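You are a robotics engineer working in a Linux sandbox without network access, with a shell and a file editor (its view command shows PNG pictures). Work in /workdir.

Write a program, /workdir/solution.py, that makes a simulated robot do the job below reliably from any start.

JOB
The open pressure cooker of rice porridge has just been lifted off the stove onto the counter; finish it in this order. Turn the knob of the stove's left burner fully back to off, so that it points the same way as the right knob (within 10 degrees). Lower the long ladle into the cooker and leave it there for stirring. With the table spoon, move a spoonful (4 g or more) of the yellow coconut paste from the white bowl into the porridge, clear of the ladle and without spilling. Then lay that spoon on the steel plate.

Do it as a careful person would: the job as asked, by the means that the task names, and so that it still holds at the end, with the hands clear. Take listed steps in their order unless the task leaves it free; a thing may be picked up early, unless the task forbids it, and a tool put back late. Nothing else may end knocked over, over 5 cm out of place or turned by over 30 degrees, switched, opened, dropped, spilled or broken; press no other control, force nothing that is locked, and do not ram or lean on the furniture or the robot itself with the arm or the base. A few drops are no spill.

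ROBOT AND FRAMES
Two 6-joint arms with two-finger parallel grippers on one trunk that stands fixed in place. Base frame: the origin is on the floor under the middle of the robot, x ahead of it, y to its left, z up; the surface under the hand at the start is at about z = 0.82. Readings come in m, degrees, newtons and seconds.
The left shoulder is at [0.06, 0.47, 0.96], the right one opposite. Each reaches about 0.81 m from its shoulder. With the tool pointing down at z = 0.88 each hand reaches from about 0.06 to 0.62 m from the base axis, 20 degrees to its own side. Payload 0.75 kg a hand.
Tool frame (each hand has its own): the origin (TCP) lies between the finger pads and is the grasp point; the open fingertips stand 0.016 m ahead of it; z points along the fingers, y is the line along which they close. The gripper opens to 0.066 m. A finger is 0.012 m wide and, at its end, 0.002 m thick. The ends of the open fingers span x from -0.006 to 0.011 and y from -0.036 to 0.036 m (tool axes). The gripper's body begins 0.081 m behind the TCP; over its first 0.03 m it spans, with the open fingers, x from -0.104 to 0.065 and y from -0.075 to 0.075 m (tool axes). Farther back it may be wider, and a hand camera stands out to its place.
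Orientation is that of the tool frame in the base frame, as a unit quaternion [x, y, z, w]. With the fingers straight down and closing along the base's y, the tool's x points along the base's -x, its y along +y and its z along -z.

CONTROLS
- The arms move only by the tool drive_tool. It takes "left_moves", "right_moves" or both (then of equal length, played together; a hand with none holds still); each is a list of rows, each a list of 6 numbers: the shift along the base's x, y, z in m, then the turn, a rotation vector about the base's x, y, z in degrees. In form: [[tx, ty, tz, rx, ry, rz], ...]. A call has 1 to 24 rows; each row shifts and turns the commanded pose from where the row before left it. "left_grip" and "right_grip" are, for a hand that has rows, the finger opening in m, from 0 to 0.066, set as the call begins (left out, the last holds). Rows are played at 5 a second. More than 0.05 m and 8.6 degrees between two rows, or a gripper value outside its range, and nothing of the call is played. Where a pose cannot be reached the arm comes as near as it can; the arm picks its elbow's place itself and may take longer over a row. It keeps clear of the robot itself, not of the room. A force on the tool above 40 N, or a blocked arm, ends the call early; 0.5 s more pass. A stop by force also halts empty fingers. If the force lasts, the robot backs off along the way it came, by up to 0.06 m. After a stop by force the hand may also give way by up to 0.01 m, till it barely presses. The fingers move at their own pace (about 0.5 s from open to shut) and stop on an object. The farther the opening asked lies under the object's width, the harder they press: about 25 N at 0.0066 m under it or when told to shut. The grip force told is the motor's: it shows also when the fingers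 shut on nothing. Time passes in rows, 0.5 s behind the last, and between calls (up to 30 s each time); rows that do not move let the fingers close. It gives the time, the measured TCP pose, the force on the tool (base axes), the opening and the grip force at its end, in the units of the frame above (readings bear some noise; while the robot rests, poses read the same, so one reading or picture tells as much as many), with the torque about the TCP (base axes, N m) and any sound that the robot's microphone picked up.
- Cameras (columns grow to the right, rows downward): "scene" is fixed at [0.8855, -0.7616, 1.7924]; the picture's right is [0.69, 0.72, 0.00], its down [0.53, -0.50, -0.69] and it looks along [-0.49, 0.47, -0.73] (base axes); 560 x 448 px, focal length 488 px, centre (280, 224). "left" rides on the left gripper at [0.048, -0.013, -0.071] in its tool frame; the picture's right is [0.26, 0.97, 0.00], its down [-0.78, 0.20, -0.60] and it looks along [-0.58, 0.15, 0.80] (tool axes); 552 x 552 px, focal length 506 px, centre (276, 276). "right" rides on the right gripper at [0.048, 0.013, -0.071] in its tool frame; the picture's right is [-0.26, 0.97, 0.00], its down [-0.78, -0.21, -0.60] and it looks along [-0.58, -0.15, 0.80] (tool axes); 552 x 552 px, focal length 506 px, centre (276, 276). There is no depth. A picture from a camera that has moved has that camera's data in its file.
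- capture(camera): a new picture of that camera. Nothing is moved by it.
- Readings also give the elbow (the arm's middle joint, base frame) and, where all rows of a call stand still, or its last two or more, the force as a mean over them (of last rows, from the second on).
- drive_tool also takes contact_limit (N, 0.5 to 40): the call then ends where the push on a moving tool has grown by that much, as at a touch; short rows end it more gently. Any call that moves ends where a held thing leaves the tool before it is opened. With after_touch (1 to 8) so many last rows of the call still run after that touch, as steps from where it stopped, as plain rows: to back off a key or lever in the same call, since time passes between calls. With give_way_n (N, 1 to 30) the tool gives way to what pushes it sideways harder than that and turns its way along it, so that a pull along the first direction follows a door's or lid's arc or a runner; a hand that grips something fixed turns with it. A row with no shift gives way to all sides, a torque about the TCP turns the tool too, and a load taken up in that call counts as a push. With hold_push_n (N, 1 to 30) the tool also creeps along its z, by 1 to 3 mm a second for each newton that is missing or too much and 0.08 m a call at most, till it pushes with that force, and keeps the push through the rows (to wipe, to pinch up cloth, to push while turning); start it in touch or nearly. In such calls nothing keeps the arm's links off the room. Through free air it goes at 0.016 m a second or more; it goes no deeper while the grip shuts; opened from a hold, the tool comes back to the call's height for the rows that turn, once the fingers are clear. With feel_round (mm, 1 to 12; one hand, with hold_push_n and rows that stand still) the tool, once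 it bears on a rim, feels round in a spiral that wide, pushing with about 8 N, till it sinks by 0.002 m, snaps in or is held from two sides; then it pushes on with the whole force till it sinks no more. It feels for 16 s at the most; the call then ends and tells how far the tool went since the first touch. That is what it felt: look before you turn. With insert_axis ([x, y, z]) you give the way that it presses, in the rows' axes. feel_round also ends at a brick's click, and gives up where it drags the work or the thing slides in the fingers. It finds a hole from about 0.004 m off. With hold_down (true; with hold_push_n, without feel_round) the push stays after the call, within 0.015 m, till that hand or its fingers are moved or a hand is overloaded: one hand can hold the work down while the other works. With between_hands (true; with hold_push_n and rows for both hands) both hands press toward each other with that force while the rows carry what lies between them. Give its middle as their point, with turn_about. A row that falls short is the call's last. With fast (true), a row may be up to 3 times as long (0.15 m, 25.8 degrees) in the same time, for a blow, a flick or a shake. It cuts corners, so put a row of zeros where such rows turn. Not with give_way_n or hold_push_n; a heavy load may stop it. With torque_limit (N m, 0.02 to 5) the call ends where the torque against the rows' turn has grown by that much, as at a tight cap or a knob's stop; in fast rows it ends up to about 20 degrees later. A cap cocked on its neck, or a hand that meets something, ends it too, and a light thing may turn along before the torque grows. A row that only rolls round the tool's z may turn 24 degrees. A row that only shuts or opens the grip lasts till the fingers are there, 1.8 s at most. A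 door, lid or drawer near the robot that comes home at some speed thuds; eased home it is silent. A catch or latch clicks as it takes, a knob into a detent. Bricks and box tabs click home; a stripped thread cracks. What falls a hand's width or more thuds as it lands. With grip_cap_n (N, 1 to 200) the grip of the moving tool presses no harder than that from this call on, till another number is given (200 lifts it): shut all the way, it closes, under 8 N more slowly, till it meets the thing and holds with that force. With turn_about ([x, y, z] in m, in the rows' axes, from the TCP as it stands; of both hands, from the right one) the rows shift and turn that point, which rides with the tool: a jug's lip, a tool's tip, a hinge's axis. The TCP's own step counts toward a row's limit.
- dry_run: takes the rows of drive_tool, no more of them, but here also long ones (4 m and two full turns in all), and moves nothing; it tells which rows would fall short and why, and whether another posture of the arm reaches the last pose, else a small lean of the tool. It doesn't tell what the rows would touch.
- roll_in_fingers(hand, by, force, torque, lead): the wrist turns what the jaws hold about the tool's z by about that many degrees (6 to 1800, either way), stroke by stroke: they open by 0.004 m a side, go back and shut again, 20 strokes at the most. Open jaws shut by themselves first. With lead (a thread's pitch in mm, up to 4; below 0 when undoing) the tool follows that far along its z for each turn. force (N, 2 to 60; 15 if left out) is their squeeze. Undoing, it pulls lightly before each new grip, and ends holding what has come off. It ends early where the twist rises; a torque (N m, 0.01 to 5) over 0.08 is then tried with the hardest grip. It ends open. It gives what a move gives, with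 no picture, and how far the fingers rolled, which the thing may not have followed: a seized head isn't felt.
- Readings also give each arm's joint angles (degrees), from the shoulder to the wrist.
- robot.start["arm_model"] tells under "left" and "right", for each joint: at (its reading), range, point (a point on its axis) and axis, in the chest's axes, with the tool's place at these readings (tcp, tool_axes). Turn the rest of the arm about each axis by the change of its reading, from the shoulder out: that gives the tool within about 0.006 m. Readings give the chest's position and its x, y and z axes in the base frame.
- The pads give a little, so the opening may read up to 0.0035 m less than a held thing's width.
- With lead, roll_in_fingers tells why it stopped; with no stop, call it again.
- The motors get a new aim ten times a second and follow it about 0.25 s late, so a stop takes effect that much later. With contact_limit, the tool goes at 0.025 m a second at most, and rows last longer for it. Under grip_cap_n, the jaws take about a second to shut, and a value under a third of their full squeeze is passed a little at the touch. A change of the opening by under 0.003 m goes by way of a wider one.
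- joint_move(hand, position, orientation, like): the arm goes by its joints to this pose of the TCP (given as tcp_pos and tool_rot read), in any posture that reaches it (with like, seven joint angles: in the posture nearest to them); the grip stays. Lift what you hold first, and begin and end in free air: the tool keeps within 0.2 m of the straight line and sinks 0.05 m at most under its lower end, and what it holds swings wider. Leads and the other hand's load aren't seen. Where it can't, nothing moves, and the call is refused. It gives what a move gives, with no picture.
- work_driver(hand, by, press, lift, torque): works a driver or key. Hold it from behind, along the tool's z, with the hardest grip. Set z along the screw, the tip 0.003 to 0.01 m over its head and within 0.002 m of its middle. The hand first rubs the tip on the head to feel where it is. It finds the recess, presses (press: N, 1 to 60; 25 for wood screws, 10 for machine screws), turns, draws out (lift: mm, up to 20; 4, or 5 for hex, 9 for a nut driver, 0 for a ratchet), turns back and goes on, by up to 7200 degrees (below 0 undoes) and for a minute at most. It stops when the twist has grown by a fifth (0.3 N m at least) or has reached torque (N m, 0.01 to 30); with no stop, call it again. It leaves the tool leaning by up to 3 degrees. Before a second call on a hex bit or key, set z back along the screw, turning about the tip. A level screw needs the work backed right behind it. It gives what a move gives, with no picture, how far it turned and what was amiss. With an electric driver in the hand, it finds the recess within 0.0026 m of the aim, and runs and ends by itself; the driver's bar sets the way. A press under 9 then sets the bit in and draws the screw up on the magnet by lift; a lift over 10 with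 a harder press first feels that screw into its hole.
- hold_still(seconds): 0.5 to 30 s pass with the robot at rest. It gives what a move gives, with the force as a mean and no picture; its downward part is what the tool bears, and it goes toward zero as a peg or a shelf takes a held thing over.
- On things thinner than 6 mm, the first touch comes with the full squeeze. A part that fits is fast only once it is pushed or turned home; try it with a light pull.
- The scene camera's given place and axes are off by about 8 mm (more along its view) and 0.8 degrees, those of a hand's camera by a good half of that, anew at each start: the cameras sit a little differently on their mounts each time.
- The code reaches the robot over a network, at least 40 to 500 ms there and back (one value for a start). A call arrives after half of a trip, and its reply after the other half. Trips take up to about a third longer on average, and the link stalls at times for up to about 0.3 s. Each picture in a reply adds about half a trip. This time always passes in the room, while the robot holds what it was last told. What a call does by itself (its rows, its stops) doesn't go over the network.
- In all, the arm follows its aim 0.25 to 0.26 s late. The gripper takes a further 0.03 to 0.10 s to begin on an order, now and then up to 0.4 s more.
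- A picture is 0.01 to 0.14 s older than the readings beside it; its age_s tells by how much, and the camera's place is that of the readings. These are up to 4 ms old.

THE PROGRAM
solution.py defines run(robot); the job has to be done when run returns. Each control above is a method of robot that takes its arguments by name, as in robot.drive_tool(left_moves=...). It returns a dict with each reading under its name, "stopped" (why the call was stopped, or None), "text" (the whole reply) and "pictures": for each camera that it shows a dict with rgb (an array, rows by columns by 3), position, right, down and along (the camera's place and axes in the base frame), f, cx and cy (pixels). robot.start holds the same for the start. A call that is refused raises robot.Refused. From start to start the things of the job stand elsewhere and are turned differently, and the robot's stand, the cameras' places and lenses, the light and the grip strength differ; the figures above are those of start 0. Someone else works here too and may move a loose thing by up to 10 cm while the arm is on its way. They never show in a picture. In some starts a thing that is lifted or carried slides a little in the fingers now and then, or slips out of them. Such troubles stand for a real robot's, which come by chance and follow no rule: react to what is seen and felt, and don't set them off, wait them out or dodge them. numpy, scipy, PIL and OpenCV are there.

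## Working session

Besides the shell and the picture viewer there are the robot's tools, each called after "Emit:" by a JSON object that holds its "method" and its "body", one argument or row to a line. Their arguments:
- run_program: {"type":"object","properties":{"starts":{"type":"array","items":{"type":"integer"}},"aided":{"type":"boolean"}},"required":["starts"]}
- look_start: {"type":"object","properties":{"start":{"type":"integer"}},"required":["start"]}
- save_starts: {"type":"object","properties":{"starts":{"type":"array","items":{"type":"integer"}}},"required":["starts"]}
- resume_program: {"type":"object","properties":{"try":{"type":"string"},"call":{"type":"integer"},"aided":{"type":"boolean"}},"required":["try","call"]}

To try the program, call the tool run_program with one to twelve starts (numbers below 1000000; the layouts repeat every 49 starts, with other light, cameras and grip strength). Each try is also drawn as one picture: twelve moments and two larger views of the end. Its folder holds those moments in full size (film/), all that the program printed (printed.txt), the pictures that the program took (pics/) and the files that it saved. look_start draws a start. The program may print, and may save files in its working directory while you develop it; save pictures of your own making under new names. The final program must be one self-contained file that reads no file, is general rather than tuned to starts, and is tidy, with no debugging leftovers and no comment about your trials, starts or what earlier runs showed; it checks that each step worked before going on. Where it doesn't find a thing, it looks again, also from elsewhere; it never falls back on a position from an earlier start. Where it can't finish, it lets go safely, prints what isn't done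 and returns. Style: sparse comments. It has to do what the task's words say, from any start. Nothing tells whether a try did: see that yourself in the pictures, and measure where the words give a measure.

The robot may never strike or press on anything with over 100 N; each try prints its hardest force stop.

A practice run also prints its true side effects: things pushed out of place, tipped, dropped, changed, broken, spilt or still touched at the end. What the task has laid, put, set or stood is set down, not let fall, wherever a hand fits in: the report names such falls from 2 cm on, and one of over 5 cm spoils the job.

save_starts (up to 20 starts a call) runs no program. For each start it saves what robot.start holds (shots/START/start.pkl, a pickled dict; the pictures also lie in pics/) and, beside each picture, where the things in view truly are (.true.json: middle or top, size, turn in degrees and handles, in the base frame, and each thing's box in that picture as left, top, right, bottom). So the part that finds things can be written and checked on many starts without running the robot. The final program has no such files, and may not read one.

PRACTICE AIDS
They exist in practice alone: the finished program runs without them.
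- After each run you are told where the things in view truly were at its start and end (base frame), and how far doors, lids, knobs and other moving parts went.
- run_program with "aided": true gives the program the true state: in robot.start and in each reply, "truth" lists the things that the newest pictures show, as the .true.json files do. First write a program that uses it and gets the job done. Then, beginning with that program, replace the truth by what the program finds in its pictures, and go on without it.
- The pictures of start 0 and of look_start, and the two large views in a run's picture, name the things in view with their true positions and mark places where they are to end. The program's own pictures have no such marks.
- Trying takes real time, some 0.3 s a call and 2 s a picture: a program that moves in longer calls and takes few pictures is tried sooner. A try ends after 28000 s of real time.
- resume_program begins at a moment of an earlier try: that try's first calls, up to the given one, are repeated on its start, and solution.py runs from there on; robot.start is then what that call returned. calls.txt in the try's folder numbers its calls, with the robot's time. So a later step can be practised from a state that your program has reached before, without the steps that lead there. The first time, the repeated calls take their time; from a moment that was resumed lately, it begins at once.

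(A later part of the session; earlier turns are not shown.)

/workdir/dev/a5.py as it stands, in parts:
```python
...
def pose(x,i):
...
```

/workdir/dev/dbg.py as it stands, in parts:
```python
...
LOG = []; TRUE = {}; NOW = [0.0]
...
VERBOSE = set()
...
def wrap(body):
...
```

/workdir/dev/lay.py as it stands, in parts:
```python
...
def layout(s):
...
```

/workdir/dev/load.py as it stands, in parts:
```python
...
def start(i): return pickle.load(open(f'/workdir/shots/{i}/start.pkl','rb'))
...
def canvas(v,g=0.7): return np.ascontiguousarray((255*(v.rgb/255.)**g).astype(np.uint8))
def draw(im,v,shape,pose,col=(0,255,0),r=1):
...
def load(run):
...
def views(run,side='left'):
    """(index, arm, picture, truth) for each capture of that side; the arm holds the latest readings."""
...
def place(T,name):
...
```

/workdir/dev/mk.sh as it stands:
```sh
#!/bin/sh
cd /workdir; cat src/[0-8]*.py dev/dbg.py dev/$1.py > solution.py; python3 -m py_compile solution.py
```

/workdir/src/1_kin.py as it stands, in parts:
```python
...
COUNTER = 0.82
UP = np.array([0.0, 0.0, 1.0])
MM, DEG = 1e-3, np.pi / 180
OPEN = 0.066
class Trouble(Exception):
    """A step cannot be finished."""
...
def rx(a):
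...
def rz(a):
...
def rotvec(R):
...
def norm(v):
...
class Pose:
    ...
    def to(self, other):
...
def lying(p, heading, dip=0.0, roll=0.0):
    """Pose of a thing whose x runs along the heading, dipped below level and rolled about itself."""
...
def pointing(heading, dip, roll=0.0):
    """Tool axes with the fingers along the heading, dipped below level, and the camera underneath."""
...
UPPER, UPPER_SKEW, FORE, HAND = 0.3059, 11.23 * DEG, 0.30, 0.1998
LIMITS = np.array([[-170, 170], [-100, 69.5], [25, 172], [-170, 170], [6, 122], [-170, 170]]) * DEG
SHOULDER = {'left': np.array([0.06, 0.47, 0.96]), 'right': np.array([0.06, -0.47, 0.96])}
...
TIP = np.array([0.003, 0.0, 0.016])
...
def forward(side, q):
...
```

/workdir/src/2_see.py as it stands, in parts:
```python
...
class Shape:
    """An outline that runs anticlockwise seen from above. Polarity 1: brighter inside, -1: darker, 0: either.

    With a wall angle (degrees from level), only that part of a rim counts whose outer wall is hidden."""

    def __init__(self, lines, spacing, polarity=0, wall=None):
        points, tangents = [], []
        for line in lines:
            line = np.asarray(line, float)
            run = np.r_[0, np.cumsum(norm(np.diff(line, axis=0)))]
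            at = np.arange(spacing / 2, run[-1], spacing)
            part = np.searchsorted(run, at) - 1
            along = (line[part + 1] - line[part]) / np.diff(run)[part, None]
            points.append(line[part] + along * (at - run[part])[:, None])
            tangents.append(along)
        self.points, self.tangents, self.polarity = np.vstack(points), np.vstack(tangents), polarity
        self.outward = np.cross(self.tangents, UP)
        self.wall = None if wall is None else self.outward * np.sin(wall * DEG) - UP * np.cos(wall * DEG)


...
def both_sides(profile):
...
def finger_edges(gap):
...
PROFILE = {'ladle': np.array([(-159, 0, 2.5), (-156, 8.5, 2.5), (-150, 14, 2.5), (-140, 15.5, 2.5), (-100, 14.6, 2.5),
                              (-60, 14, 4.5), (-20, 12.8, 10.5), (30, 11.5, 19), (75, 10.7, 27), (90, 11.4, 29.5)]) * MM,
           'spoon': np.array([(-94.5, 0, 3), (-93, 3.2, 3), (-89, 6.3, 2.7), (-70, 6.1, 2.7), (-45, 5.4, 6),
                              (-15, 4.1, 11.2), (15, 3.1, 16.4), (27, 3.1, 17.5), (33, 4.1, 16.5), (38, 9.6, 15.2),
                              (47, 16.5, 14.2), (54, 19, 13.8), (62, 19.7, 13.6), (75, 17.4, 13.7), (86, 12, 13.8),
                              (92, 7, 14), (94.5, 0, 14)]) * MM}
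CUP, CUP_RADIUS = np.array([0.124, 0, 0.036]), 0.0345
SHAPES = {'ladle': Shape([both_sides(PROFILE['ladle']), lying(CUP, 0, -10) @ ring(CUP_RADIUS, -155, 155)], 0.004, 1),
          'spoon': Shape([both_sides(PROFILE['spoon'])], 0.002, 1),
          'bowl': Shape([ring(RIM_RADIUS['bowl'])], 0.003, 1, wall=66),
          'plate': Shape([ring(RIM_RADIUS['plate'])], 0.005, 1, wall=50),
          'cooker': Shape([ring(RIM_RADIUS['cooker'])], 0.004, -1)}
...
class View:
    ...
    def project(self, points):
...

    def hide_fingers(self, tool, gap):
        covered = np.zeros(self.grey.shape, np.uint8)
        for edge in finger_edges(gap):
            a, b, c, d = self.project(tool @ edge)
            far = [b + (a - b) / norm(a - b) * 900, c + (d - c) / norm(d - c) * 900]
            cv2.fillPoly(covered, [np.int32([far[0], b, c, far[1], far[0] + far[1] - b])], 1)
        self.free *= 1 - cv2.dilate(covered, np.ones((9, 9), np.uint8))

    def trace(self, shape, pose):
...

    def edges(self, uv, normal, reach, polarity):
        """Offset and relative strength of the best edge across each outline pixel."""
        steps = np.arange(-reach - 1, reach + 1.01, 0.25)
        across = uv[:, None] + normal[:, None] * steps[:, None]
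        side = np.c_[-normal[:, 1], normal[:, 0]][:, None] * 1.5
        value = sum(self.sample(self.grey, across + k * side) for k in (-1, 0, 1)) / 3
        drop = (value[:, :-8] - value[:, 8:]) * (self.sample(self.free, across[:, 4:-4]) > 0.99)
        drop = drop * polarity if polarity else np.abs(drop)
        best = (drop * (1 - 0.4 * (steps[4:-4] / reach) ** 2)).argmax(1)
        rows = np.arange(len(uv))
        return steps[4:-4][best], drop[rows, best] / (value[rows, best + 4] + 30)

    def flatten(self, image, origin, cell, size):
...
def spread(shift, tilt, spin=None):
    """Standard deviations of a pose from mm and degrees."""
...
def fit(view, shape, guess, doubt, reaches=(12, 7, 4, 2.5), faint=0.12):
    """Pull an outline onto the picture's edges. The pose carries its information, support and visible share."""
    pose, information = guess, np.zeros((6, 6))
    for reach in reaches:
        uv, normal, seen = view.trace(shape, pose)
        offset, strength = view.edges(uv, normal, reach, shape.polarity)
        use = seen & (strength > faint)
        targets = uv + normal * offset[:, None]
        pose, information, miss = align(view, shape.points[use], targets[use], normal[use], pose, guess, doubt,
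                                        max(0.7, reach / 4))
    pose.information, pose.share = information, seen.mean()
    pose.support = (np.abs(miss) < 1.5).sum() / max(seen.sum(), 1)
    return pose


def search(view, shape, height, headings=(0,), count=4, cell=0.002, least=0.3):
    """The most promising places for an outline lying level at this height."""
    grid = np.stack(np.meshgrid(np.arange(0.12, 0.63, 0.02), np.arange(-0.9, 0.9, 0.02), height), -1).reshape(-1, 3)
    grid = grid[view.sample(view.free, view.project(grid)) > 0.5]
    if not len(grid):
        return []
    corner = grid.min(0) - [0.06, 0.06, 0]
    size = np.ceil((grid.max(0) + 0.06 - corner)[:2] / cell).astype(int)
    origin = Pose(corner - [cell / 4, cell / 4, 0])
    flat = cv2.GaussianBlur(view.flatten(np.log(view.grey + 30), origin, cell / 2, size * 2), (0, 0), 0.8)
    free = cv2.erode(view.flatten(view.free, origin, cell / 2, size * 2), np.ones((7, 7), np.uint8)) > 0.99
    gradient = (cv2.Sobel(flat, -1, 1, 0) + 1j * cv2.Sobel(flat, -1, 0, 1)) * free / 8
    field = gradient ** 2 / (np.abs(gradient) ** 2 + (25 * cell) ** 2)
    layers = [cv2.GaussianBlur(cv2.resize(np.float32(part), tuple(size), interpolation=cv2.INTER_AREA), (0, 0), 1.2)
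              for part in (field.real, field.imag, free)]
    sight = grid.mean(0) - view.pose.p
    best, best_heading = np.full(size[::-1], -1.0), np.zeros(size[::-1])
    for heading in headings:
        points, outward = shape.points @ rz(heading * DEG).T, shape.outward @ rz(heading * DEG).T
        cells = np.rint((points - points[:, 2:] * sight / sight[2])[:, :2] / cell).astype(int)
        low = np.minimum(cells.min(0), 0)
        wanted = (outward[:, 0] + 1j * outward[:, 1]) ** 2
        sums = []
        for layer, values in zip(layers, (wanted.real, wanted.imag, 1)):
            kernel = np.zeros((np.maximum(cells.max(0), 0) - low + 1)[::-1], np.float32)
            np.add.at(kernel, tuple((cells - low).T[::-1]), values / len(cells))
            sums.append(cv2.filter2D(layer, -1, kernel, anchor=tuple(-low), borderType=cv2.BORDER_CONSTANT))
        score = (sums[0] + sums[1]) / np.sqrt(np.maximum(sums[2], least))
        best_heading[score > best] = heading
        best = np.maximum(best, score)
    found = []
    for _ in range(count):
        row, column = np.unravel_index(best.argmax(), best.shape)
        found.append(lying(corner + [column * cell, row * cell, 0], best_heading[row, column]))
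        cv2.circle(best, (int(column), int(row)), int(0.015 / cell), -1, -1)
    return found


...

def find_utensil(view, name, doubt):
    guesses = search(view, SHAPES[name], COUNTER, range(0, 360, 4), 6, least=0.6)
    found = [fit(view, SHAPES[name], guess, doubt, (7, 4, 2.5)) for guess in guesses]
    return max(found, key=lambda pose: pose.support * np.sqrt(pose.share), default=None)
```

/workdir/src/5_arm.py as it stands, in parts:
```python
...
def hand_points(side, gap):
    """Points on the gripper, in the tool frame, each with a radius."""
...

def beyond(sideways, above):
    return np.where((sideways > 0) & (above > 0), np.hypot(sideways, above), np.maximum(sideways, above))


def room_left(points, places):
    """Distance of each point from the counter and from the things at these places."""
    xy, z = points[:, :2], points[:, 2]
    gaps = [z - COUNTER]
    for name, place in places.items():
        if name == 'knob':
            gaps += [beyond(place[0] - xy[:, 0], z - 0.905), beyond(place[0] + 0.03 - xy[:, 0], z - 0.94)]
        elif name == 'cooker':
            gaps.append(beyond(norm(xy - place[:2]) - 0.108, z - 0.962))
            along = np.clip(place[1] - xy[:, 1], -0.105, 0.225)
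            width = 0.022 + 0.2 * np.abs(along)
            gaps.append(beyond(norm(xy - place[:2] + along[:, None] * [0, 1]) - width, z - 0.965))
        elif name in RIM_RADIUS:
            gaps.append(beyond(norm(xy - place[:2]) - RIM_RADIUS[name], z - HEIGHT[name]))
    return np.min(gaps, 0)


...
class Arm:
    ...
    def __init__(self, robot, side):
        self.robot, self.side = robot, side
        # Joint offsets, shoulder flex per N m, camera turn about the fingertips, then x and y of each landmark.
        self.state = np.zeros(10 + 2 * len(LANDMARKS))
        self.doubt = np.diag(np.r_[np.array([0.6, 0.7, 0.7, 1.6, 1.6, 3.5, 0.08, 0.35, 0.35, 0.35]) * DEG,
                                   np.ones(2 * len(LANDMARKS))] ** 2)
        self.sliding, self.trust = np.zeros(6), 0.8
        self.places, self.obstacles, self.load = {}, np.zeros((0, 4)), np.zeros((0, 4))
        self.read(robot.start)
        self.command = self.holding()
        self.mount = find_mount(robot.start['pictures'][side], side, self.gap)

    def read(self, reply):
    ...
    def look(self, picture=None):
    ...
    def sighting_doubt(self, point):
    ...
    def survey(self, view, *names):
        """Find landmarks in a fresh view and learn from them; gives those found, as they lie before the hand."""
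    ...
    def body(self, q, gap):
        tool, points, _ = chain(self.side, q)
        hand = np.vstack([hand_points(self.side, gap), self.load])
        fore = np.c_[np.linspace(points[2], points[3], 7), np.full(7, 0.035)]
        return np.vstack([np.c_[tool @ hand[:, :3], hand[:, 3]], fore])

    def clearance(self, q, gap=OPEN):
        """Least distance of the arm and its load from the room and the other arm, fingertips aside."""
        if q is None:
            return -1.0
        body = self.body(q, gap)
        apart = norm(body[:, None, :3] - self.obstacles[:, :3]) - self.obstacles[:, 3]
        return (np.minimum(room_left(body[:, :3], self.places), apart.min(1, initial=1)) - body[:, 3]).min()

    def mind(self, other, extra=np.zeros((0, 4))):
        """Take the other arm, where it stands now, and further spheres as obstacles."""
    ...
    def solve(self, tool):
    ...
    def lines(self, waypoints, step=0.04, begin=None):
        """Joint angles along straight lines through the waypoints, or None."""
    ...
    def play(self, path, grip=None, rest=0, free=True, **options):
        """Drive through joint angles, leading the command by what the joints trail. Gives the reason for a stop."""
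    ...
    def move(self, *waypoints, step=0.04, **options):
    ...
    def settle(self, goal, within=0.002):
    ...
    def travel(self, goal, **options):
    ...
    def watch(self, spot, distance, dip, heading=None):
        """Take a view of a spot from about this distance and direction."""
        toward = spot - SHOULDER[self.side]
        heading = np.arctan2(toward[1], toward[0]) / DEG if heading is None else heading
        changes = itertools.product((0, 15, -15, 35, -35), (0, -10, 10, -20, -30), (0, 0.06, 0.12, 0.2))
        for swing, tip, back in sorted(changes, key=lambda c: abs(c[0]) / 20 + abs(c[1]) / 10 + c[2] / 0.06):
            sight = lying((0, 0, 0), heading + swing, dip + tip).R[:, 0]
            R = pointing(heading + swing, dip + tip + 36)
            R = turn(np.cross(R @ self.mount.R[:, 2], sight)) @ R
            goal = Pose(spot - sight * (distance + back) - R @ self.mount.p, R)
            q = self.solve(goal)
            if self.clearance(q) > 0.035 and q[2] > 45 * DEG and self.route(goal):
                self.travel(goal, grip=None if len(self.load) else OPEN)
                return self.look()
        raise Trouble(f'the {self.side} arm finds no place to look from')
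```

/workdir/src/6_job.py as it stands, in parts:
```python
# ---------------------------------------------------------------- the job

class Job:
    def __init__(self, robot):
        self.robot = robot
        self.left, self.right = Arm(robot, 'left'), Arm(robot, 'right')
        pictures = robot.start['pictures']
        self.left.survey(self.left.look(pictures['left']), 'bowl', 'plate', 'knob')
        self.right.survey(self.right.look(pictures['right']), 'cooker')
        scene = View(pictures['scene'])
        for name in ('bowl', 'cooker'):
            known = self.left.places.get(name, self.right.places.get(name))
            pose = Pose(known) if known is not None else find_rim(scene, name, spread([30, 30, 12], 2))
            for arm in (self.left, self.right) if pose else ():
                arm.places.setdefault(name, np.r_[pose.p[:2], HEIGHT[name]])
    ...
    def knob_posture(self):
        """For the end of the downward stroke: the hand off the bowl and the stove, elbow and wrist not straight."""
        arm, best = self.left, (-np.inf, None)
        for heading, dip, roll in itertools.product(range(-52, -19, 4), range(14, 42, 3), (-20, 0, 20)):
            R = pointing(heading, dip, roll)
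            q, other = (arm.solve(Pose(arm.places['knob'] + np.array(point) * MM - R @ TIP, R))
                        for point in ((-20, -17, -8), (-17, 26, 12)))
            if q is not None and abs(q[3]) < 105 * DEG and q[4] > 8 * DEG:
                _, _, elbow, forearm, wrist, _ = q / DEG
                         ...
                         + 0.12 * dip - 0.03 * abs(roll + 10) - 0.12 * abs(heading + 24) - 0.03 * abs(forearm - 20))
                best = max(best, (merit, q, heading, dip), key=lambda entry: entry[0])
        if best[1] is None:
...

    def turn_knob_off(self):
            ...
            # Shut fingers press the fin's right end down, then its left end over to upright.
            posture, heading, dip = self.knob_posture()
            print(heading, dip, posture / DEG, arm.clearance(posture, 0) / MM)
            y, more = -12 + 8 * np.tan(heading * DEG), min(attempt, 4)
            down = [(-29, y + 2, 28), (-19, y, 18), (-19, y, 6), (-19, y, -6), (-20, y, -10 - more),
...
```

```bash
cd /workdir; grep -h '!!' runs/022_start5/printed.txt runs/022_start17/printed.txt | cut -c1-200; python3 - <<'E'
import cv2,numpy as np
a=[cv2.resize(cv2.imread(f'/workdir/shots/{i}/pics/000_scene.png'),None,fx=1.5,fy=1.5,interpolation=cv2.INTER_CUBIC) for i in (1,31)]
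cv2.imwrite('/workdir/dev/m0.png',np.hstack(a))
E
cd dev; python3 - <<'E'
exec(open('/workdir/dev/load.py').read())
L=load('022_start5')
for i,(n,k,r) in enumerate(L):
    ks=[x for x in r if 'out of reach' in x]
    if ks: print(i,ks[0],r[ks[0]],r['right_tcp_pos'],r['right_joint angles'],r['wanted'][1]/DEG, forward('right',r['wanted'][1]).p)
E
```

```text
   !! t=17.1 call 13 ['right hand out of reach, approached as far as the arm can: row 8 (row 8: the arm would mee']
   !! t=17.9 call 14 ['right hand out of reach, approached as far as the arm can: row 1 (row 1: the arm would mee']
   !! t=18.6 call 15 ['right hand out of reach, approached as far as the arm can: row 1 (row 1: the arm would mee']
   !! t=19.4 call 16 ['right hand out of reach, approached as far as the arm can: row 1 (row 1: the arm would mee']
   !! t=20.2 call 17 ['right hand out of reach, approached as far as the arm can: row 1 (row 1: the arm would mee']
   !! t=21.0 call 18 ['right hand out of reach, approached as far as the arm can: row 1 (row 1: the arm would mee']
   !! t=20.3 call 13 ['right hand out of reach, approached as far as the arm can: row 8 (row 8: the arm would mee']
   !! t=21.7 call 15 ['right hand out of reach, approached as far as the arm can: row 1 (row 1: the arm would mee']
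   !! t=22.7 call 16 ['right hand out of reach, approached as far as the arm can: row 1 (row 1: the arm would mee']
   !! t=23.7 call 17 ['right hand out of reach, approached as far as the arm can: row 1 (row 1: the arm would mee']
13 right hand out of reach, approached as far as the arm can row 8 (row 8: the arm would meet the robot's body; short by 0.018 m and 7.0 degrees) [0.1965, -0.4996, 0.8783] [-51.1, -32.2, 0.0, 161.2, 30.5, 59.7, -92.8] [ -61.43  -34.49  165.14   33.95   58.02 -108.2 ] [ 0.19 -0.51  0.87]
14 right hand out of reach, approached as far as the arm can row 1 (row 1: the arm would meet the robot's body; short by 0.015 m and 7.0 degrees) [0.1963, -0.4997, 0.8782] [-51.2, -32.2, 0.0, 161.2, 30.5, 59.7, -92.8] [ -61.43  -34.49  165.14   33.95   58.02 -108.2 ] [ 0.19 -0.51  0.87]
15 right hand out of reach, approached as far as the arm can row 1 (row 1: the arm would meet the robot's body; short by 0.014 m and 7.0 degrees) [0.1963, -0.4997, 0.8781] [-51.2, -32.2, 0.0, 161.2, 30.5, 59.7, -92.8] [ -61.43  -34.49  165.14   33.95   58.02 -108.2 ] [ 0.19 -0.51  0.87]
16 right hand out of reach, approached as far as the arm can row 1 (row 1: the arm would meet the robot's body; short by 0.005 m and 2.0 degrees) [0.195, -0.4856, 0.8761] [-41.4, -35.1, 0.0, 161.9, 27.3, 57.9, -81.3] [ 44.19 -49.48 170.46 -11.1   30.02  25.95] [ 0.19 -0.37  0.87]
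17 right hand out of reach, approached as far as the arm can row 1 (row 1: the arm would meet the robot's body; short by 0.016 m and 5.0 degrees) [0.1947, -0.4851, 0.8759] [-41.1, -35.3, 0.0, 162.0, 27.1, 57.8, -81.1] [ 44.19 -49.48 170.46 -11.1   30.02  25.95] [ 0.19 -0.37  0.87]
18 right hand out of reach, approached as far as the arm can row 1 (row 1: the arm would meet the robot's body; short by 0.015 m and 5.0 degrees) [0.1946, -0.4851, 0.8758] [-41.1, -35.3, 0.0, 162.0, 27.1, 57.8, -81.1] [ 44.19 -49.48 170.46 -11.1   30.02  25.95] [ 0.19 -0.37  0.87]
```

View /workdir/dev/m0.png

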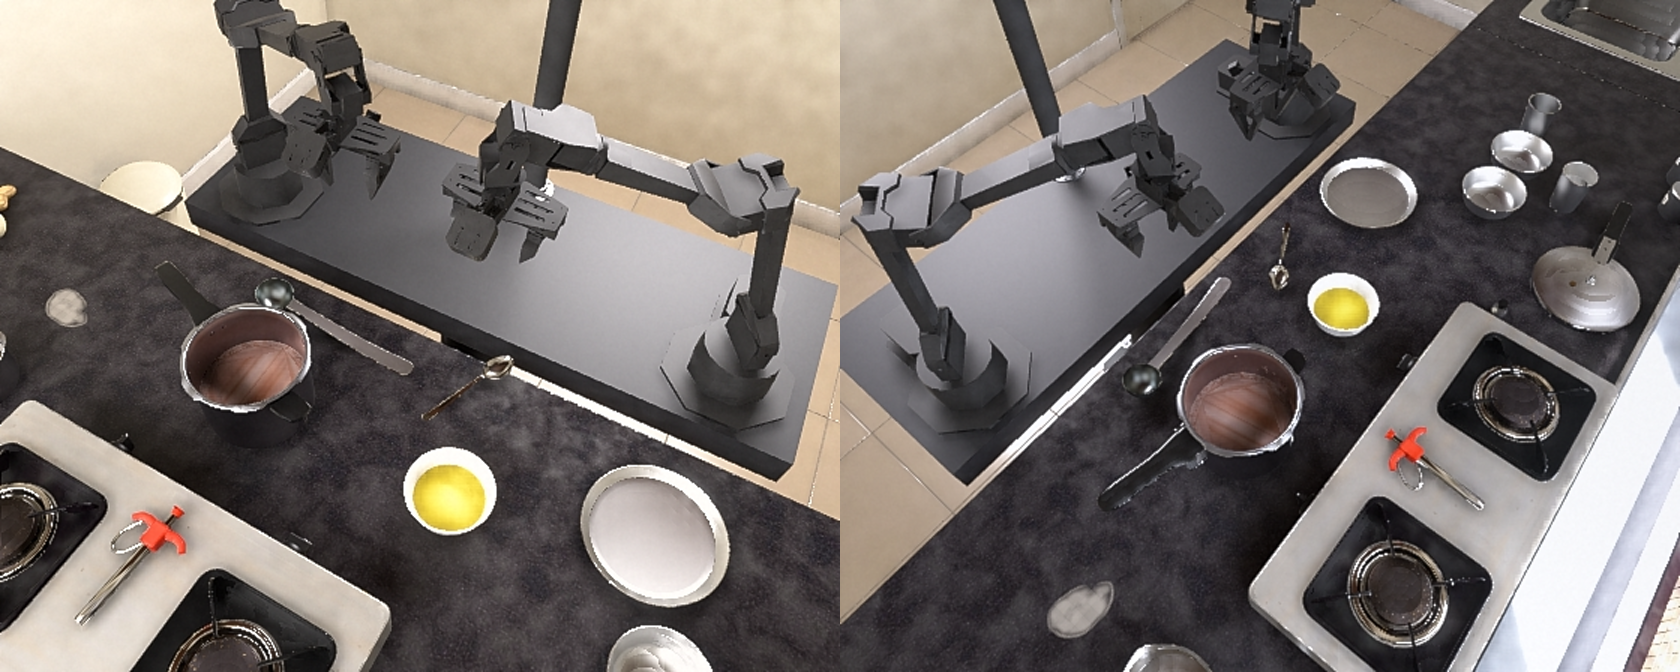

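```bash
cd /workdir; python3 - <<'E'
s=open('src/1_kin.py').read()
s=s.replace("[25, 172]","[25, 160]")
open('src/1_kin.py','w').write(s)

s=open('src/2_see.py').read()
s=s.replace('''CUP, CUP_RADIUS =''','''NECK = {'ladle': 0.09, 'spoon': 0.033}
CUP, CUP_RADIUS =''')
s=s.replace('''    def hide_fingers(self, tool, gap):
        covered = np.zeros(self.grey.shape, np.uint8)
        for edge in finger_edges(gap):
            a, b, c, d = self.project(tool @ edge)
            far = [b + (a - b) / norm(a - b) * 900, c + (d - c) / norm(d - c) * 900]
            cv2.fillPoly(covered, [np.int32([far[0], b, c, far[1], far[0] + far[1] - b])], 1)
        self.free *= 1 - cv2.dilate(covered, np.ones((9, 9), np.uint8))
''','''    def hide(self, corners, margin=4):
        covered = cv2.fillPoly(np.zeros(self.grey.shape, np.uint8), [np.int32(np.clip(corners, -9999, 9999))], 1)
        self.free = self.free * (1 - cv2.dilate(covered, np.ones((2 * margin + 1,) * 2, np.uint8)))

    def hide_fingers(self, tool, gap):
        for edge in finger_edges(gap):
            a, b, c, d = self.project(tool @ edge)
            far = [b + (a - b) / norm(a - b) * 900, c + (d - c) / norm(d - c) * 900]
            self.hide([far[0], b, c, far[1], far[0] + far[1] - b])
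''')
s=s.replace('''    pose.information, pose.share = information, seen.mean()
    pose.support = (np.abs(miss) < 1.5).sum() / max(seen.sum(), 1)
''','''    use[use] = np.abs(miss) < 1.5 * reaches[-1] / 2.5
    pose.information, pose.seen, pose.agree = information, seen, use
    pose.share, pose.support = seen.mean(), use.sum() / max(seen.sum(), 1)
''')
s=s.replace('''    grid = np.stack(np.meshgrid(np.arange(0.12, 0.63, 0.02), np.arange(-0.9, 0.9, 0.02), height), -1).reshape(-1, 3)
''','''    lift = 0.8 * shape.points[:, 2].max()
    grid = np.stack(np.meshgrid(np.arange(0.12, 0.63, 0.02), np.arange(-0.9, 0.9, 0.02), height + lift), -1).reshape(-1, 3)
''')
s=s.replace("(points - points[:, 2:] * sight / sight[2])","(points - (points[:, 2:] - lift) * sight / sight[2])")
s=s.replace("corner + [column * cell, row * cell, 0]","corner + [column * cell, row * cell, -lift]")
s=s[:s.index('def find_utensil')]+'''def soundness(name, pose):
    """The support of the worst part of a utensil's outline: its bowl or a side of its handle."""
    x, y = SHAPES[name].points[:, :2].T
    parts = x > NECK[name], (x < NECK[name]) & (y > 0), (x < NECK[name]) & (y < 0)
    return min(pose.agree[part].sum() / max(pose.seen[part].sum(), 0.4 * part.sum()) for part in parts)


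def find_utensil(view, name, doubt, near=None):
    found = []
    for guess in search(view, SHAPES[name], COUNTER, range(0, 360, 3), 5, least=0.6) + [near] * (near is not None):
        reach = max(0.004 * view.f / norm(guess.p - view.pose.p), 5)
        found.append(fit(view, SHAPES[name], guess, doubt, (reach, 0.6 * reach, max(0.3 * reach, 3), 2.5)))
    best = max(found, key=lambda pose: soundness(name, pose) + pose.support, default=None)
    return best if best and soundness(name, best) > 0.5 and best.support > 0.62 else None
'''
open('src/2_see.py','w').write(s)

s=open('src/5_arm.py').read()
s=s.replace('''    gaps = [z - COUNTER]
''','''    gaps = [z - COUNTER, beyond(xy[:, 0] - 0.17, z - 0.835)]
    gaps += [beyond(norm(xy - shoulder[:2]) - 0.065, z - 0.99) for shoulder in SHOULDER.values()]
''')
s=s.replace('''            gaps.append(beyond(norm(xy - place[:2]) - 0.108, z - 0.962))
''','''            out = norm(xy - place[:2])
            gaps += [beyond(out - 0.095, z - 0.962), beyond(out - 0.108, np.abs(z - 0.954) - 0.008)]
''')
s=s.replace('''            gaps.append(beyond(norm(xy - place[:2] + along[:, None] * [0, 1]) - width, z - 0.965))''','''            gaps.append(beyond(norm(xy - place[:2] + along[:, None] * [0, 1]) - width, np.abs(z - 0.94) - 0.025))''')
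s=s.replace('''"""Distance of each point from the counter and from the things at these places."""''','''"""Distance of each point from the counter, the robot's base and the things at these places."""''')
open('src/5_arm.py','w').write(s)
E
cd dev; cat > t12.py <<'E'
exec(open('/workdir/dev/load.py').read())
for run in sys.argv[1:]:
 for side,name in (('right','ladle'),('left','spoon')):
  for n,(i,arm,pic,T) in enumerate(views(run,side)):
    v=arm.look(pic); arm.survey(v,*(('cooker','bowl') if side=='right' else ('bowl','plate','knob')))
    t=T[name]; h=t['yaw']+(180 if name=='ladle' else 0); t0=time.time()
    p=find_utensil(v,name,arm.sighting_doubt(v.pose@[0,0,0.3])+np.diag(spread(0,0,6)**2))
    print(run,i,name,p and ((p.p-np.r_[t['centre'][:2],COUNTER])*1e3,round((p.heading-h+180)%360-180,1),round(p.support,2),round(p.share,2),round(soundness(name,p),2)),round(time.time()-t0,1))
E
python3 t12.py 022_start5 022_start17
```

```text
022_start5 0 ladle None 1.7
022_start5 2 ladle None 2.2
022_start5 4 ladle None 2.8
022_start5 6 ladle (array([0.68, 4.01, 2.54]), np.float64(1.3), np.float64(1.0), np.float64(0.81), np.float64(1.0)) 1.6
022_start5 8 ladle (array([-1.38,  2.04,  4.06]), np.float64(1.1), np.float64(0.97), np.float64(1.0), np.float64(0.91)) 1.6
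022_start5 10 ladle None 0.9
022_start5 12 ladle (array([ 0.37,  0.96, -2.09]), np.float64(0.8), np.float64(0.97), np.float64(0.45), np.float64(0.77)) 0.9
022_start5 0 spoon None 1.6
022_start5 21 spoon None 1.3
022_start5 23 spoon None 1.5
022_start5 25 spoon None 1.1
022_start5 27 spoon (array([-3.3 ,  1.31,  0.83]), np.float64(0.1), np.float64(0.91), np.float64(0.96), np.float64(0.77)) 0.8
022_start5 29 spoon None 1.8
022_start17 0 ladle None 1.4
022_start17 2 ladle None 2.0
022_start17 4 ladle None 2.8
022_start17 6 ladle (array([-6.78, -6.16,  0.12]), np.float64(-1.6), np.float64(1.0), np.float64(0.72), np.float64(1.0)) 1.4
022_start17 8 ladle (array([-0.83, -5.99,  3.83]), np.float64(-2.1), np.float64(0.99), np.float64(0.96), np.float64(0.98)) 1.5
022_start17 10 ladle None 0.9
022_start17 12 ladle (array([-7.65, -6.35, -1.74]), np.float64(-2.1), np.float64(0.95), np.float64(0.53), np.float64(0.81)) 1.1
022_start17 14 ladle None 1.8
022_start17 0 spoon (array([-2.6 , -6.57,  2.23]), np.float64(1.7), np.float64(0.81), np.float64(0.72), np.float64(0.69)) 1.5
022_start17 20 spoon None 1.4
022_start17 22 spoon None 1.7
022_start17 24 spoon (array([-5.21, -4.94,  3.03]), np.float64(-0.3), np.float64(0.85), np.float64(1.0), np.float64(0.76)) 1.1
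022_start17 26 spoon (array([-5.09, -4.72,  1.34]), np.float64(-0.2), np.float64(0.91), np.float64(0.9), np.float64(0.85)) 0.9
022_start17 28 spoon None 1.7
```

```bash
cd /workdir/dev; cat > t13.py <<'E'
exec(open('/workdir/dev/load.py').read())
run,side,name,idx=sys.argv[1:5]
for n,(i,arm,pic,T) in enumerate(views(run,side)):
    v=arm.look(pic); arm.survey(v,*(('cooker','bowl') if side=='right' else ('bowl','plate','knob')))
    if i!=int(idx): continue
    t=T[name]; h=t['yaw']+(180 if name=='ladle' else 0); D=arm.sighting_doubt(v.pose@[0,0,0.3])+np.diag(spread(0,0,6)**2)
    im=canvas(v)
    for g in search(v,SHAPES[name],COUNTER,range(0,360,3),5,least=0.6):
        reach = max(0.004 * v.f / norm(g.p - v.pose.p), 5)
        p=fit(v,SHAPES[name],g,D,(reach, 0.6 * reach, max(0.3 * reach, 3), 2.5))
        print((g.p-np.r_[t['centre'][:2],COUNTER])*1e3,round(g.heading),h,(p.p-np.r_[t['centre'][:2],COUNTER])*1e3,round(p.support,2),round(soundness(name,p),2))
        draw(im,v,SHAPES[name],p)
    cv2.imwrite('m0.png',im[::-1,::-1,::-1])
E
python3 t13.py 022_start5 left spoon 25
```

```text
[-1.  1.  0.] -87 -86.0 [-1.69  1.35  0.34] 0.76 0.4
[  1. -13.   0.] -87 -86.0 [  0.89 -10.88  -3.06] 0.63 0.21
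[-9. 51.  0.] 105 -86.0 [-12.84  52.34  13.12] 0.44 0.14
[-9. 35.  0.] 108 -86.0 [-11.79  36.87   8.4 ] 0.41 0.15
[-3. 15.  0.] -87 -86.0 [ 1.88  5.77 -5.99] 0.41 0.0
```

```bash
cd /workdir; python3 - <<'E'
s=open('src/2_see.py').read()
s=s.replace('''    With a wall angle (degrees from level), only that part of a rim counts whose outer wall is hidden."""

    def __init__(self, lines, spacing, polarity=0, wall=None):
''','''    With a wall angle (degrees from level), only that part of a rim counts whose outer wall is hidden.
    On a shiny thing the outermost edge counts rather than the strongest."""

    def __init__(self, lines, spacing, polarity=0, wall=None, shiny=False):
''')
s=s.replace("self.points, self.tangents, self.polarity = np.vstack(points), np.vstack(tangents), polarity",
"self.points, self.tangents, self.polarity, self.shiny = np.vstack(points), np.vstack(tangents), polarity, shiny")
s=s.replace("def edges(self, uv, normal, reach, polarity):","def edges(self, uv, normal, reach, shape):")
s=s.replace('''        drop = drop * polarity if polarity else np.abs(drop)
        best = (drop * (1 - 0.4 * (steps[4:-4] / reach) ** 2)).argmax(1)
        rows = np.arange(len(uv))
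        return steps[4:-4][best], drop[rows, best] / (value[rows, best + 4] + 30)
''','''        drop = drop * shape.polarity if shape.polarity else np.abs(drop)
        strength, out = drop / (value[:, 4:-4] + 30), steps[4:-4] / reach
        if shape.shiny:
            peak = (drop >= np.roll(drop, 1, 1)) & (drop >= np.roll(drop, -1, 1))
            drop = np.tanh(strength / 0.25) * peak * (1 + 0.2 * out)
        best = (drop * (1 - 0.4 * out ** 2)).argmax(1)
        return steps[4:-4][best], strength[np.arange(len(uv)), best]
''')
s=s.replace("view.edges(uv, normal, reach, shape.polarity)","view.edges(uv, normal, reach, shape)")
s=s.replace("Shape([both_sides(PROFILE['spoon'])], 0.002, 1)","Shape([both_sides(PROFILE['spoon'])], 0.002, 1, shiny=True)")
open('src/2_see.py','w').write(s)
E
cd dev; python3 t13.py 022_start5 left spoon 25; python3 t12.py 022_start5 022_start17 | grep spoon | sed 's/np.float64//g'
```

```text
[-1.  1.  0.] -87 -86.0 [-3.48  2.37  2.97] 0.93 0.83
[  1. -13.   0.] -87 -86.0 [  0.43 -10.73  -1.77] 0.6 0.13
[-9. 51.  0.] 105 -86.0 [-11.01  48.26   1.12] 0.4 0.1
[-9. 35.  0.] 108 -86.0 [-11.99  37.34   8.81] 0.36 0.11
[-3. 15.  0.] -87 -86.0 [-2.95  3.47  1.53] 0.81 0.59
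022_start5 0 spoon None 1.3
022_start5 21 spoon None 1.1
022_start5 23 spoon None 1.2
022_start5 25 spoon (array([-3.48,  2.37,  2.97]), (0.3), (0.93), (0.87), (0.83)) 0.9
022_start5 27 spoon (array([-3.35,  2.85,  2.1 ]), (0.1), (0.86), (0.95), (0.65)) 0.6
022_start5 29 spoon None 1.4
022_start17 0 spoon (array([-2.91, -6.47,  3.47]), (1.7), (0.8), (0.72), (0.68)) 1.1
022_start17 20 spoon None 0.9
022_start17 22 spoon None 1.3
022_start17 24 spoon (array([-5.34, -5.03,  2.91]), (-0.2), (0.83), (1.0), (0.71)) 0.8
022_start17 26 spoon (array([-5.01, -4.66,  1.41]), (-0.2), (0.91), (0.9), (0.86)) 0.6
022_start17 28 spoon None 1.3
```

```bash
cd /workdir; python3 - <<'E'
s=open('src/5_arm.py').read()
s=s.replace('''def beyond(sideways, above):''','''def balls(name, pose):
    """Spheres that stand for a utensil at a pose."""
    along, _, height = PROFILE[name].T
    x = np.linspace(along[0], along[-1], 14)
    points, radii = np.c_[x, 0 * x, np.interp(x, along, height)], np.full(14, 0.003)
    if name == 'ladle':
        points, radii = np.vstack([points, CUP]), np.r_[radii, CUP_RADIUS]
    return np.c_[pose @ points, radii]


def ease(q):
    """Degrees by which a posture stays off the joints' ends and off a straight elbow or wrist."""
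    return -90 if q is None else min((q - LIMITS[:, 0]) / DEG - [0, 0, 15, 0, 4, 0], default=0, key=float) \\
        if False else min(((q - LIMITS[:, 0]) / DEG - [0, 0, 15, 0, 4, 0]).min(), ((LIMITS[:, 1] - q) / DEG).min())


def beyond(sideways, above):''')
s=s.replace('''    return -90 if q is None else min((q - LIMITS[:, 0]) / DEG - [0, 0, 15, 0, 4, 0], default=0, key=float) \\
        if False else min(((q - LIMITS[:, 0]) / DEG - [0, 0, 15, 0, 4, 0]).min(), ((LIMITS[:, 1] - q) / DEG).min())
''','''    if q is None:
        return -90
    return min(*((q - LIMITS[:, 0]) / DEG - [0, 0, 15, 0, 4, 0]), *((LIMITS[:, 1] - q) / DEG))
''')
s=s.replace('''        self.places, self.obstacles, self.load = {}, np.zeros((0, 4)), np.zeros((0, 4))
''','''        self.places, self.obstacles, self.held, self.in_hand = {}, np.zeros((0, 4)), None, None
''')
s=s.replace('''        hand = np.vstack([hand_points(self.side, gap), self.load])
''','''        hand = hand_points(self.side, gap)
        if self.held:
            hand = np.vstack([hand, balls(self.held, self.in_hand)])
''')
s=s.replace('''        body = self.body(q, gap)
        apart''','''        body = self.body(q, self.gap if self.held else gap)
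        apart''')
s=s.replace('''                self.travel(goal, grip=None if len(self.load) else OPEN)
                return self.look()
        raise Trouble(f'the {self.side} arm finds no place to look from')
''','''                self.travel(goal, grip=None if self.held else OPEN)
                return self.look()
        return None

    def touch(self, goal, force=7):
        """Go slowly down through the goal till something is met."""
        for _ in range(3):
            self.move(goal + UP * -0.008, step=0.004, contact_limit=force, free=False)
            if self.tool.p[2] < goal.p[2] + 0.004:
                break

    def set_grip(self, gap):
        self.play([], grip=gap, rest=3)
''')
open('src/5_arm.py','w').write(s)
s=open('src/6_job.py').read()
s=s.replace("            posture, heading, dip = self.knob_posture()\n            print(heading, dip, posture / DEG, arm.clearance(posture, 0) / MM)\n","            posture, heading = self.knob_posture()\n")
s=s.replace("(merit, q, heading, dip)","(merit, q, heading)")
s=s.replace('''# ---------------------------------------------------------------- the job

''','''# ---------------------------------------------------------------- the job

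HOME = {'left': Pose([0.3, 0.36, 1.1], pointing(-20, 85)), 'right': Pose([0.3, -0.42, 1.12], pointing(10, 85))}
LOOK_AT = {'left': [(0.29, 0.11), (0.3, -0.06), (0.3, 0.3), (0.43, 0.05), (0.43, 0.3)],
           'right': [(0.3, -0.39), (0.28, -0.16), (0.32, -0.58), (0.44, -0.42), (0.32, 0.02)]}


def grasp(x, dip, lean=0):
    """Tool pose in a utensil's frame with the fingertips on the counter beside its handle."""
    R = rx(lean * DEG) @ pointing(0, dip)
    return Pose([x, 0, 0.02 * abs(np.sin(lean * DEG))] - R @ [0.01 if dip < 90 else -0.005, 0, 0.016], R)


''')
open('src/6_job.py','w').write(s)
E
cat > src/7_pick.py <<'E'

    # ---- finding and taking a utensil

    def sight(self, arm, view, name, near=None):
        doubt = arm.sighting_doubt(view.pose @ [0, 0, 0.25]) + np.diag(spread(0, 0, 6) ** 2)
        return find_utensil(view, name, doubt, near)

    def find(self, arm, name, near=None):
        spots = [np.r_[spot, COUNTER] for spot in LOOK_AT[arm.side]]
        toward = -90 if arm is self.left else 90
        for heading, spot in itertools.product((toward, toward / 3), [near.p] * (near is not None) + spots):
            view = arm.watch(spot, 0.4 if name == 'ladle' else 0.33, 68, heading)
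            if view:
                arm.survey(view, 'cooker', 'bowl', 'plate')
                pose = self.sight(arm, view, name)
                if pose:
                    return pose
        raise Trouble(f'the {name} is not to be seen')

    def best_grasp(self, arm, thing, options):
        """Of the options (merit, grasp), the best one at this place, with the way out of it."""
        best = (-np.inf, None, None)
        for merit, hold in sorted(options, key=lambda option: -option[0]):
            tool = thing @ hold
            for out in (UP, -tool.R[:, 2]) if merit > best[0] else ():
                path = [arm.solve(tool + out * back) for back in (0, 0.025, 0.05, 0.08, 0.11)]
                clear, easy = min(arm.clearance(q, 0.045) for q in path) / MM, min(map(ease, path))
                if clear > 5 and easy > 1:
                    best = max(best, (merit + min(clear - 14, 0) + min(easy - 6, 0), hold, out), key=lambda b: b[0])
        return best[1:]

    def take(self, arm, name, thing, hold, out):
        """Close in with a look at each stage, pinch the handle and lift. False if the utensil is not where it was."""
        width = 2 * np.interp((hold @ TIP)[0], *PROFILE[name].T[:2])
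        for back in (0.1, 0.04):
            goal = thing @ hold + out * back
            arm.travel(goal, grip=OPEN)
            seen = self.sight(arm, arm.look(), name, thing)
            if seen is None or norm(seen.p - thing.p) > 0.025 or norm(seen.to(thing)[3:]) > 10 * DEG:
                return False
            thing = Pose(seen.p, rz(seen.heading * DEG))
        goal = thing @ hold
        arm.move(goal + out * 0.02, goal + UP * 0.011, step=0.012, grip=width + 0.022)
        arm.settle(goal + UP * 0.011)
        arm.touch(goal)
        print('   touch', (arm.tool.p - goal.p) / MM, arm.reply['stopped'])
        arm.set_grip(0)
        lies = arm.tool.inverse @ (thing + UP * (arm.tool.p - goal.p)[2])
        if abs(arm.gap - width) < 0.005:
            arm.held, arm.in_hand = name, lies + [0, -(lies @ [(hold @ TIP)[0], 0, 0])[1], 0]
        else:
            arm.set_grip(width + 0.022)
        arm.move(arm.tool + UP * 0.012, arm.tool + out * 0.06, step=0.015)
        return arm.held is not None

    # ---- the ladle

    def ladle_way(self, in_hand):
        """Merit and tool poses of the best way to put the cup by the cooker's wall and the handle on the rim."""
        arm, best = self.right, (-np.inf, None)
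        for heading in (50, 40, 60, 30, 70, 20, -130, -140, -120, -150, -110):
            way = []
            for out, z, pitch in ((0, 1.025, 15), (0.022, 0.955, 33), (0.038, 0.89, 47), (0.046, 0.86, 47)):
                cup = lying(np.r_[arm.places['cooker'][:2], z] + rz(heading * DEG)[:, 0] * out, heading, pitch)
                way.append(cup @ Pose(-CUP) @ in_hand.inverse)
            easy = min(ease(arm.solve(tool)) for tool in way)
            merit = min(easy - 8, 0) - 0.15 * abs(heading % 180 - 48) - 2 * (heading < 0)
            if easy > 0 and merit > best[0] and arm.lines(way[1:], begin=way[0]):
                best = merit, way
        return best

    def ladle_grasps(self):
        options = []
        for x, dip, lean in itertools.product((12, -4, 28), (48, 54, 60, 68, 76), (0, -10, 10, -18, 18)):
            hold = grasp(x * MM, dip, lean)
            merit = self.ladle_way(hold.inverse)[0]
            options.append((merit - 0.15 * abs(x - 16) - 0.1 * abs(dip - 52) - 0.5 * abs(lean), hold))
        return options
E
cat > dev/t14.py <<'E'
exec(open('/workdir/dev/load.py').read())
S=start(5)
class F: start=S
job=Job(F)
for i in map(int,sys.argv[1:]):
    l=layout(i); arm=job.right; arm.places={'cooker':np.r_[l['cooker'],.96],'bowl':np.r_[l['bowl'],.879],'knob':l['knob']}
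    t0=time.time(); thing=lying(np.r_[l['ladle'][:2],COUNTER],l['ladle'][2]+180)
    hold,out=job.best_grasp(arm,thing,job.ladle_grasps())
    if hold is None: print(i,'none'); continue
    m,way=job.ladle_way(hold.inverse); q=arm.solve(thing@hold)
    print(i,'x',round((hold@TIP)[0]*1e3),'dip',round(np.degrees(np.arctan2(-hold.R[2,2],hold.R[0,2]))),'lean',round(np.degrees(np.arcsin(hold.R[2,1]))),out,'clr',round(arm.clearance(q,.045)*1e3),(q/DEG).round(),'head',round((way[-1]@hold.inverse).heading),(arm.solve(way[-1])/DEG).round(),round(m,1),round(time.time()-t0,1))
E
cd dev; python3 t14.py 0 1 2 4 7 12 13 17 20 24 29 31 34 35 36 39
```

```text
Traceback (most recent call last):
  File "/workdir/dev/t14.py", line 1, in <module>
    exec(open('/workdir/dev/load.py').read())
    ~~~~^^^^^^^^^^^^^^^^^^^^^^^^^^^^^^^^^^^^^
  File "<string>", line 3, in <module>
  File "/workdir/src/7_pick.py", line 4
    def sight(self, arm, view, name, near=None):
IndentationError: unexpected indent
```

```bash
cd /workdir/dev; sed -i "s|^for _f in sorted.*|exec(compile(''.join(open(_f).read() for _f in sorted(glob.glob('/workdir/src/[0-8]*.py'))),'all','exec'))|" load.py; python3 t14.py 0 1 2 4 7 12 13 17 20 24 29 31 34 35 36 39
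```

```text
0 x 18 dip 54 lean 0 [0. 0. 1.] clr 37 [ -39.   18.  122.   28.   69. -149.] head 50 [ 29.  33.  67.  -4.  90. -21.] -0.3 0.2
1 x 2 dip 54 lean 0 [0.02 0.59 0.81] clr 10 [ 60.  39.  81. -16.  92. 156.] head 50 [ 34.  29.  72.  -3.  90. -16.] -0.3 0.3
2 x 18 dip 54 lean 0 [0. 0. 1.] clr 22 [  -8.    4.  143.   49.   50. -137.] head 50 [43. 33. 66. -1. 91. -7.] -0.3 0.2
4 x 17 dip 48 lean 0 [0. 0. 1.] clr 27 [ -12.    8.  143.   53.   55. -145.] head 50 [ 35.  37.  59.  -1.  89. -15.] -0.3 0.2
7 x 18 dip 54 lean 0 [0. 0. 1.] clr 22 [   4.    4.  144.   55.   45. -132.] head 50 [46. 42. 50. -1. 98. -4.] -0.3 0.2
12 x 18 dip 54 lean 0 [0. 0. 1.] clr 37 [ -22.    1.  149.   40.   56. -147.] head 50 [43. 33. 66. -1. 91. -7.] -0.3 0.2
13 x 17 dip 48 lean 0 [0. 0. 1.] clr 27 [  -0.    7.  144.   61.   50. -141.] head 50 [ 39.  41.  52.  -1.  92. -11.] -0.3 0.2
17 x 18 dip 54 lean 0 [0. 0. 1.] clr 22 [ -19.    6.  141.   42.   55. -142.] head 50 [ 38.  27.  78.  -2.  86. -11.] -0.3 0.2
20 x 18 dip 54 lean 0 [0. 0. 1.] clr 37 [  -8.    4.  143.   49.   50. -137.] head 50 [ 35.  38.  59.  -3.  94. -15.] -0.3 0.2
24 x 18 dip 54 lean 0 [0. 0. 1.] clr 37 [  -4.   -3.  153.   54.   47. -138.] head 50 [41. 42. 50. -2. 98. -9.] -0.3 0.2
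29 x 18 dip 54 lean 0 [0. 0. 1.] clr 37 [  -7.   -3.  153.   51.   48. -140.] head 50 [43. 33. 66. -1. 91. -7.] -0.3 0.2
31 x 18 dip 54 lean 0 [0. 0. 1.] clr 37 [ 62.  34.  91. -20.  86. 152.] head 50 [ 27.  29.  74.  -4.  87. -22.] -0.3 0.2
34 x 18 dip 54 lean 0 [0. 0. 1.] clr 37 [ -16.    0.  149.   47.   51. -141.] head 50 [43. 33. 66. -1. 91. -7.] -0.3 0.2
35 x 3 dip 76 lean 10 [-0.16  0.25  0.96] clr 14 [ 65.  19. 110. -16.  61. 168.] head 20 [ 37.  47.  46.  20. 115.  26.] -7.8 0.3
36 x 18 dip 54 lean 0 [0. 0. 1.] clr 33 [ 58.  21. 115. -19.  76. 158.] head 50 [43. 33. 66. -1. 91. -7.] -0.3 0.2
39 x 18 dip 54 lean 0 [0. 0. 1.] clr 37 [ -19.    6.  141.   42.   55. -142.] head 50 [ 28.  31.  71.  -4.  89. -22.] -0.3 0.2
```

```bash
cd /workdir; python3 -c "
import pickle; S=pickle.load(open('shots/5/start.pkl','rb')); print([ (j.get('range')) for j in S['arm_model']['right']['joints']] if 'joints' in S['arm_model']['right'] else S['arm_model']['right'])"
cat > dev/x3.py <<'E'
VERBOSE |= {'see'}
def rel(name, pose):
    t = TRUE[name]; h = t['yaw'] + (180 if name == 'ladle' else 0)
    return f"{(pose.p - np.r_[t['centre'][:2], COUNTER]) * 1e3} {(pose.heading - h + 180) % 360 - 180:.1f}"
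_sight = Job.sight
def sight(self, arm, view, name, near=None):
    p = _sight(self, arm, view, name, near)
    print(f' {name} t={NOW[0]} #{len(LOG)-1}', p and f"{rel(name, p)} s{p.support:.2f}/{soundness(name, p):.2f} share {p.share:.2f} tilt {rotvec(p.R @ rz(-p.heading*DEG))[:2] / DEG}")
    return p
Job.sight = sight
def body(robot):
    job = Job(robot); L, R = job.left, job.right
    L.mind(R); L.travel(HOME['left']); R.mind(L)
    thing = job.find(R, 'ladle')
    hold, out = job.best_grasp(R, thing, job.ladle_grasps())
    print(job.take(R, 'ladle', thing, hold, out), R.gap)
    LOG[-1][2]['in_hand'] = (R.in_hand.p, R.in_hand.R); R.look()
    way = job.ladle_way(R.in_hand)[1]
    R.travel(way[0] + rz(50 * DEG)[:, 0] * -0.03 + UP * 0.02); R.survey(R.look(), 'cooker')
    way = job.ladle_way(R.in_hand)[1]
    R.move(*way[:3], step=0.02); R.settle(way[2]); R.look()
    R.touch(way[3]); print('touch', (R.tool.p - way[3].p) / MM, R.reply['stopped']); R.look(); print(TRUE['ladle'], (R.tool @ R.in_hand).p)
    R.set_grip(0.05); R.held = None; R.look(); print(TRUE['ladle'])
    R.move(R.tool + UP * 0.05, way[0] + UP * 0.03, step=0.02); R.look(); print(TRUE['ladle'])
run = wrap(body)
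E
dev/mk.sh x3
```

```text
{'at': [59.85, 14.65, 0.0, 53.59, -0.01, 112.37, 59.75], 'range': [[-175.0, 175.0], [-104.0, 70.0], [0.0, 0.0], [2.0, 178.0], [-175.0, 175.0], [-105.0, 126.0], [-175.0, 175.0]], 'point': [[0.06, -0.47, -0.0481], [0.06, -0.47, 0.0], [0.06, -0.47, 0.0], [0.1271, -0.3546, 0.2752], [0.2204, -0.1939, 0.3493], [0.267, -0.1136, 0.3864], [0.2665, -0.1146, 0.2817]], 'axis': [[0.0, 0.0, 1.0], [-0.8647, 0.5023, 0.0], [0.0, 0.0, 0.0], [-0.8647, 0.5023, 0.0], [0.4665, 0.8031, 0.3707], [-0.8647, 0.5023, -0.0001], [-0.0053, -0.0093, -0.9999]], 'slides': [False, False, False, False, False, False, False], 'tcp': [0.266, -0.1155, 0.1867], 'tool_axes': [[-1.0, -0.0009, 0.0045], [-0.001, 1.0, -0.0093], [-0.0045, -0.0093, -0.9999]]}
```

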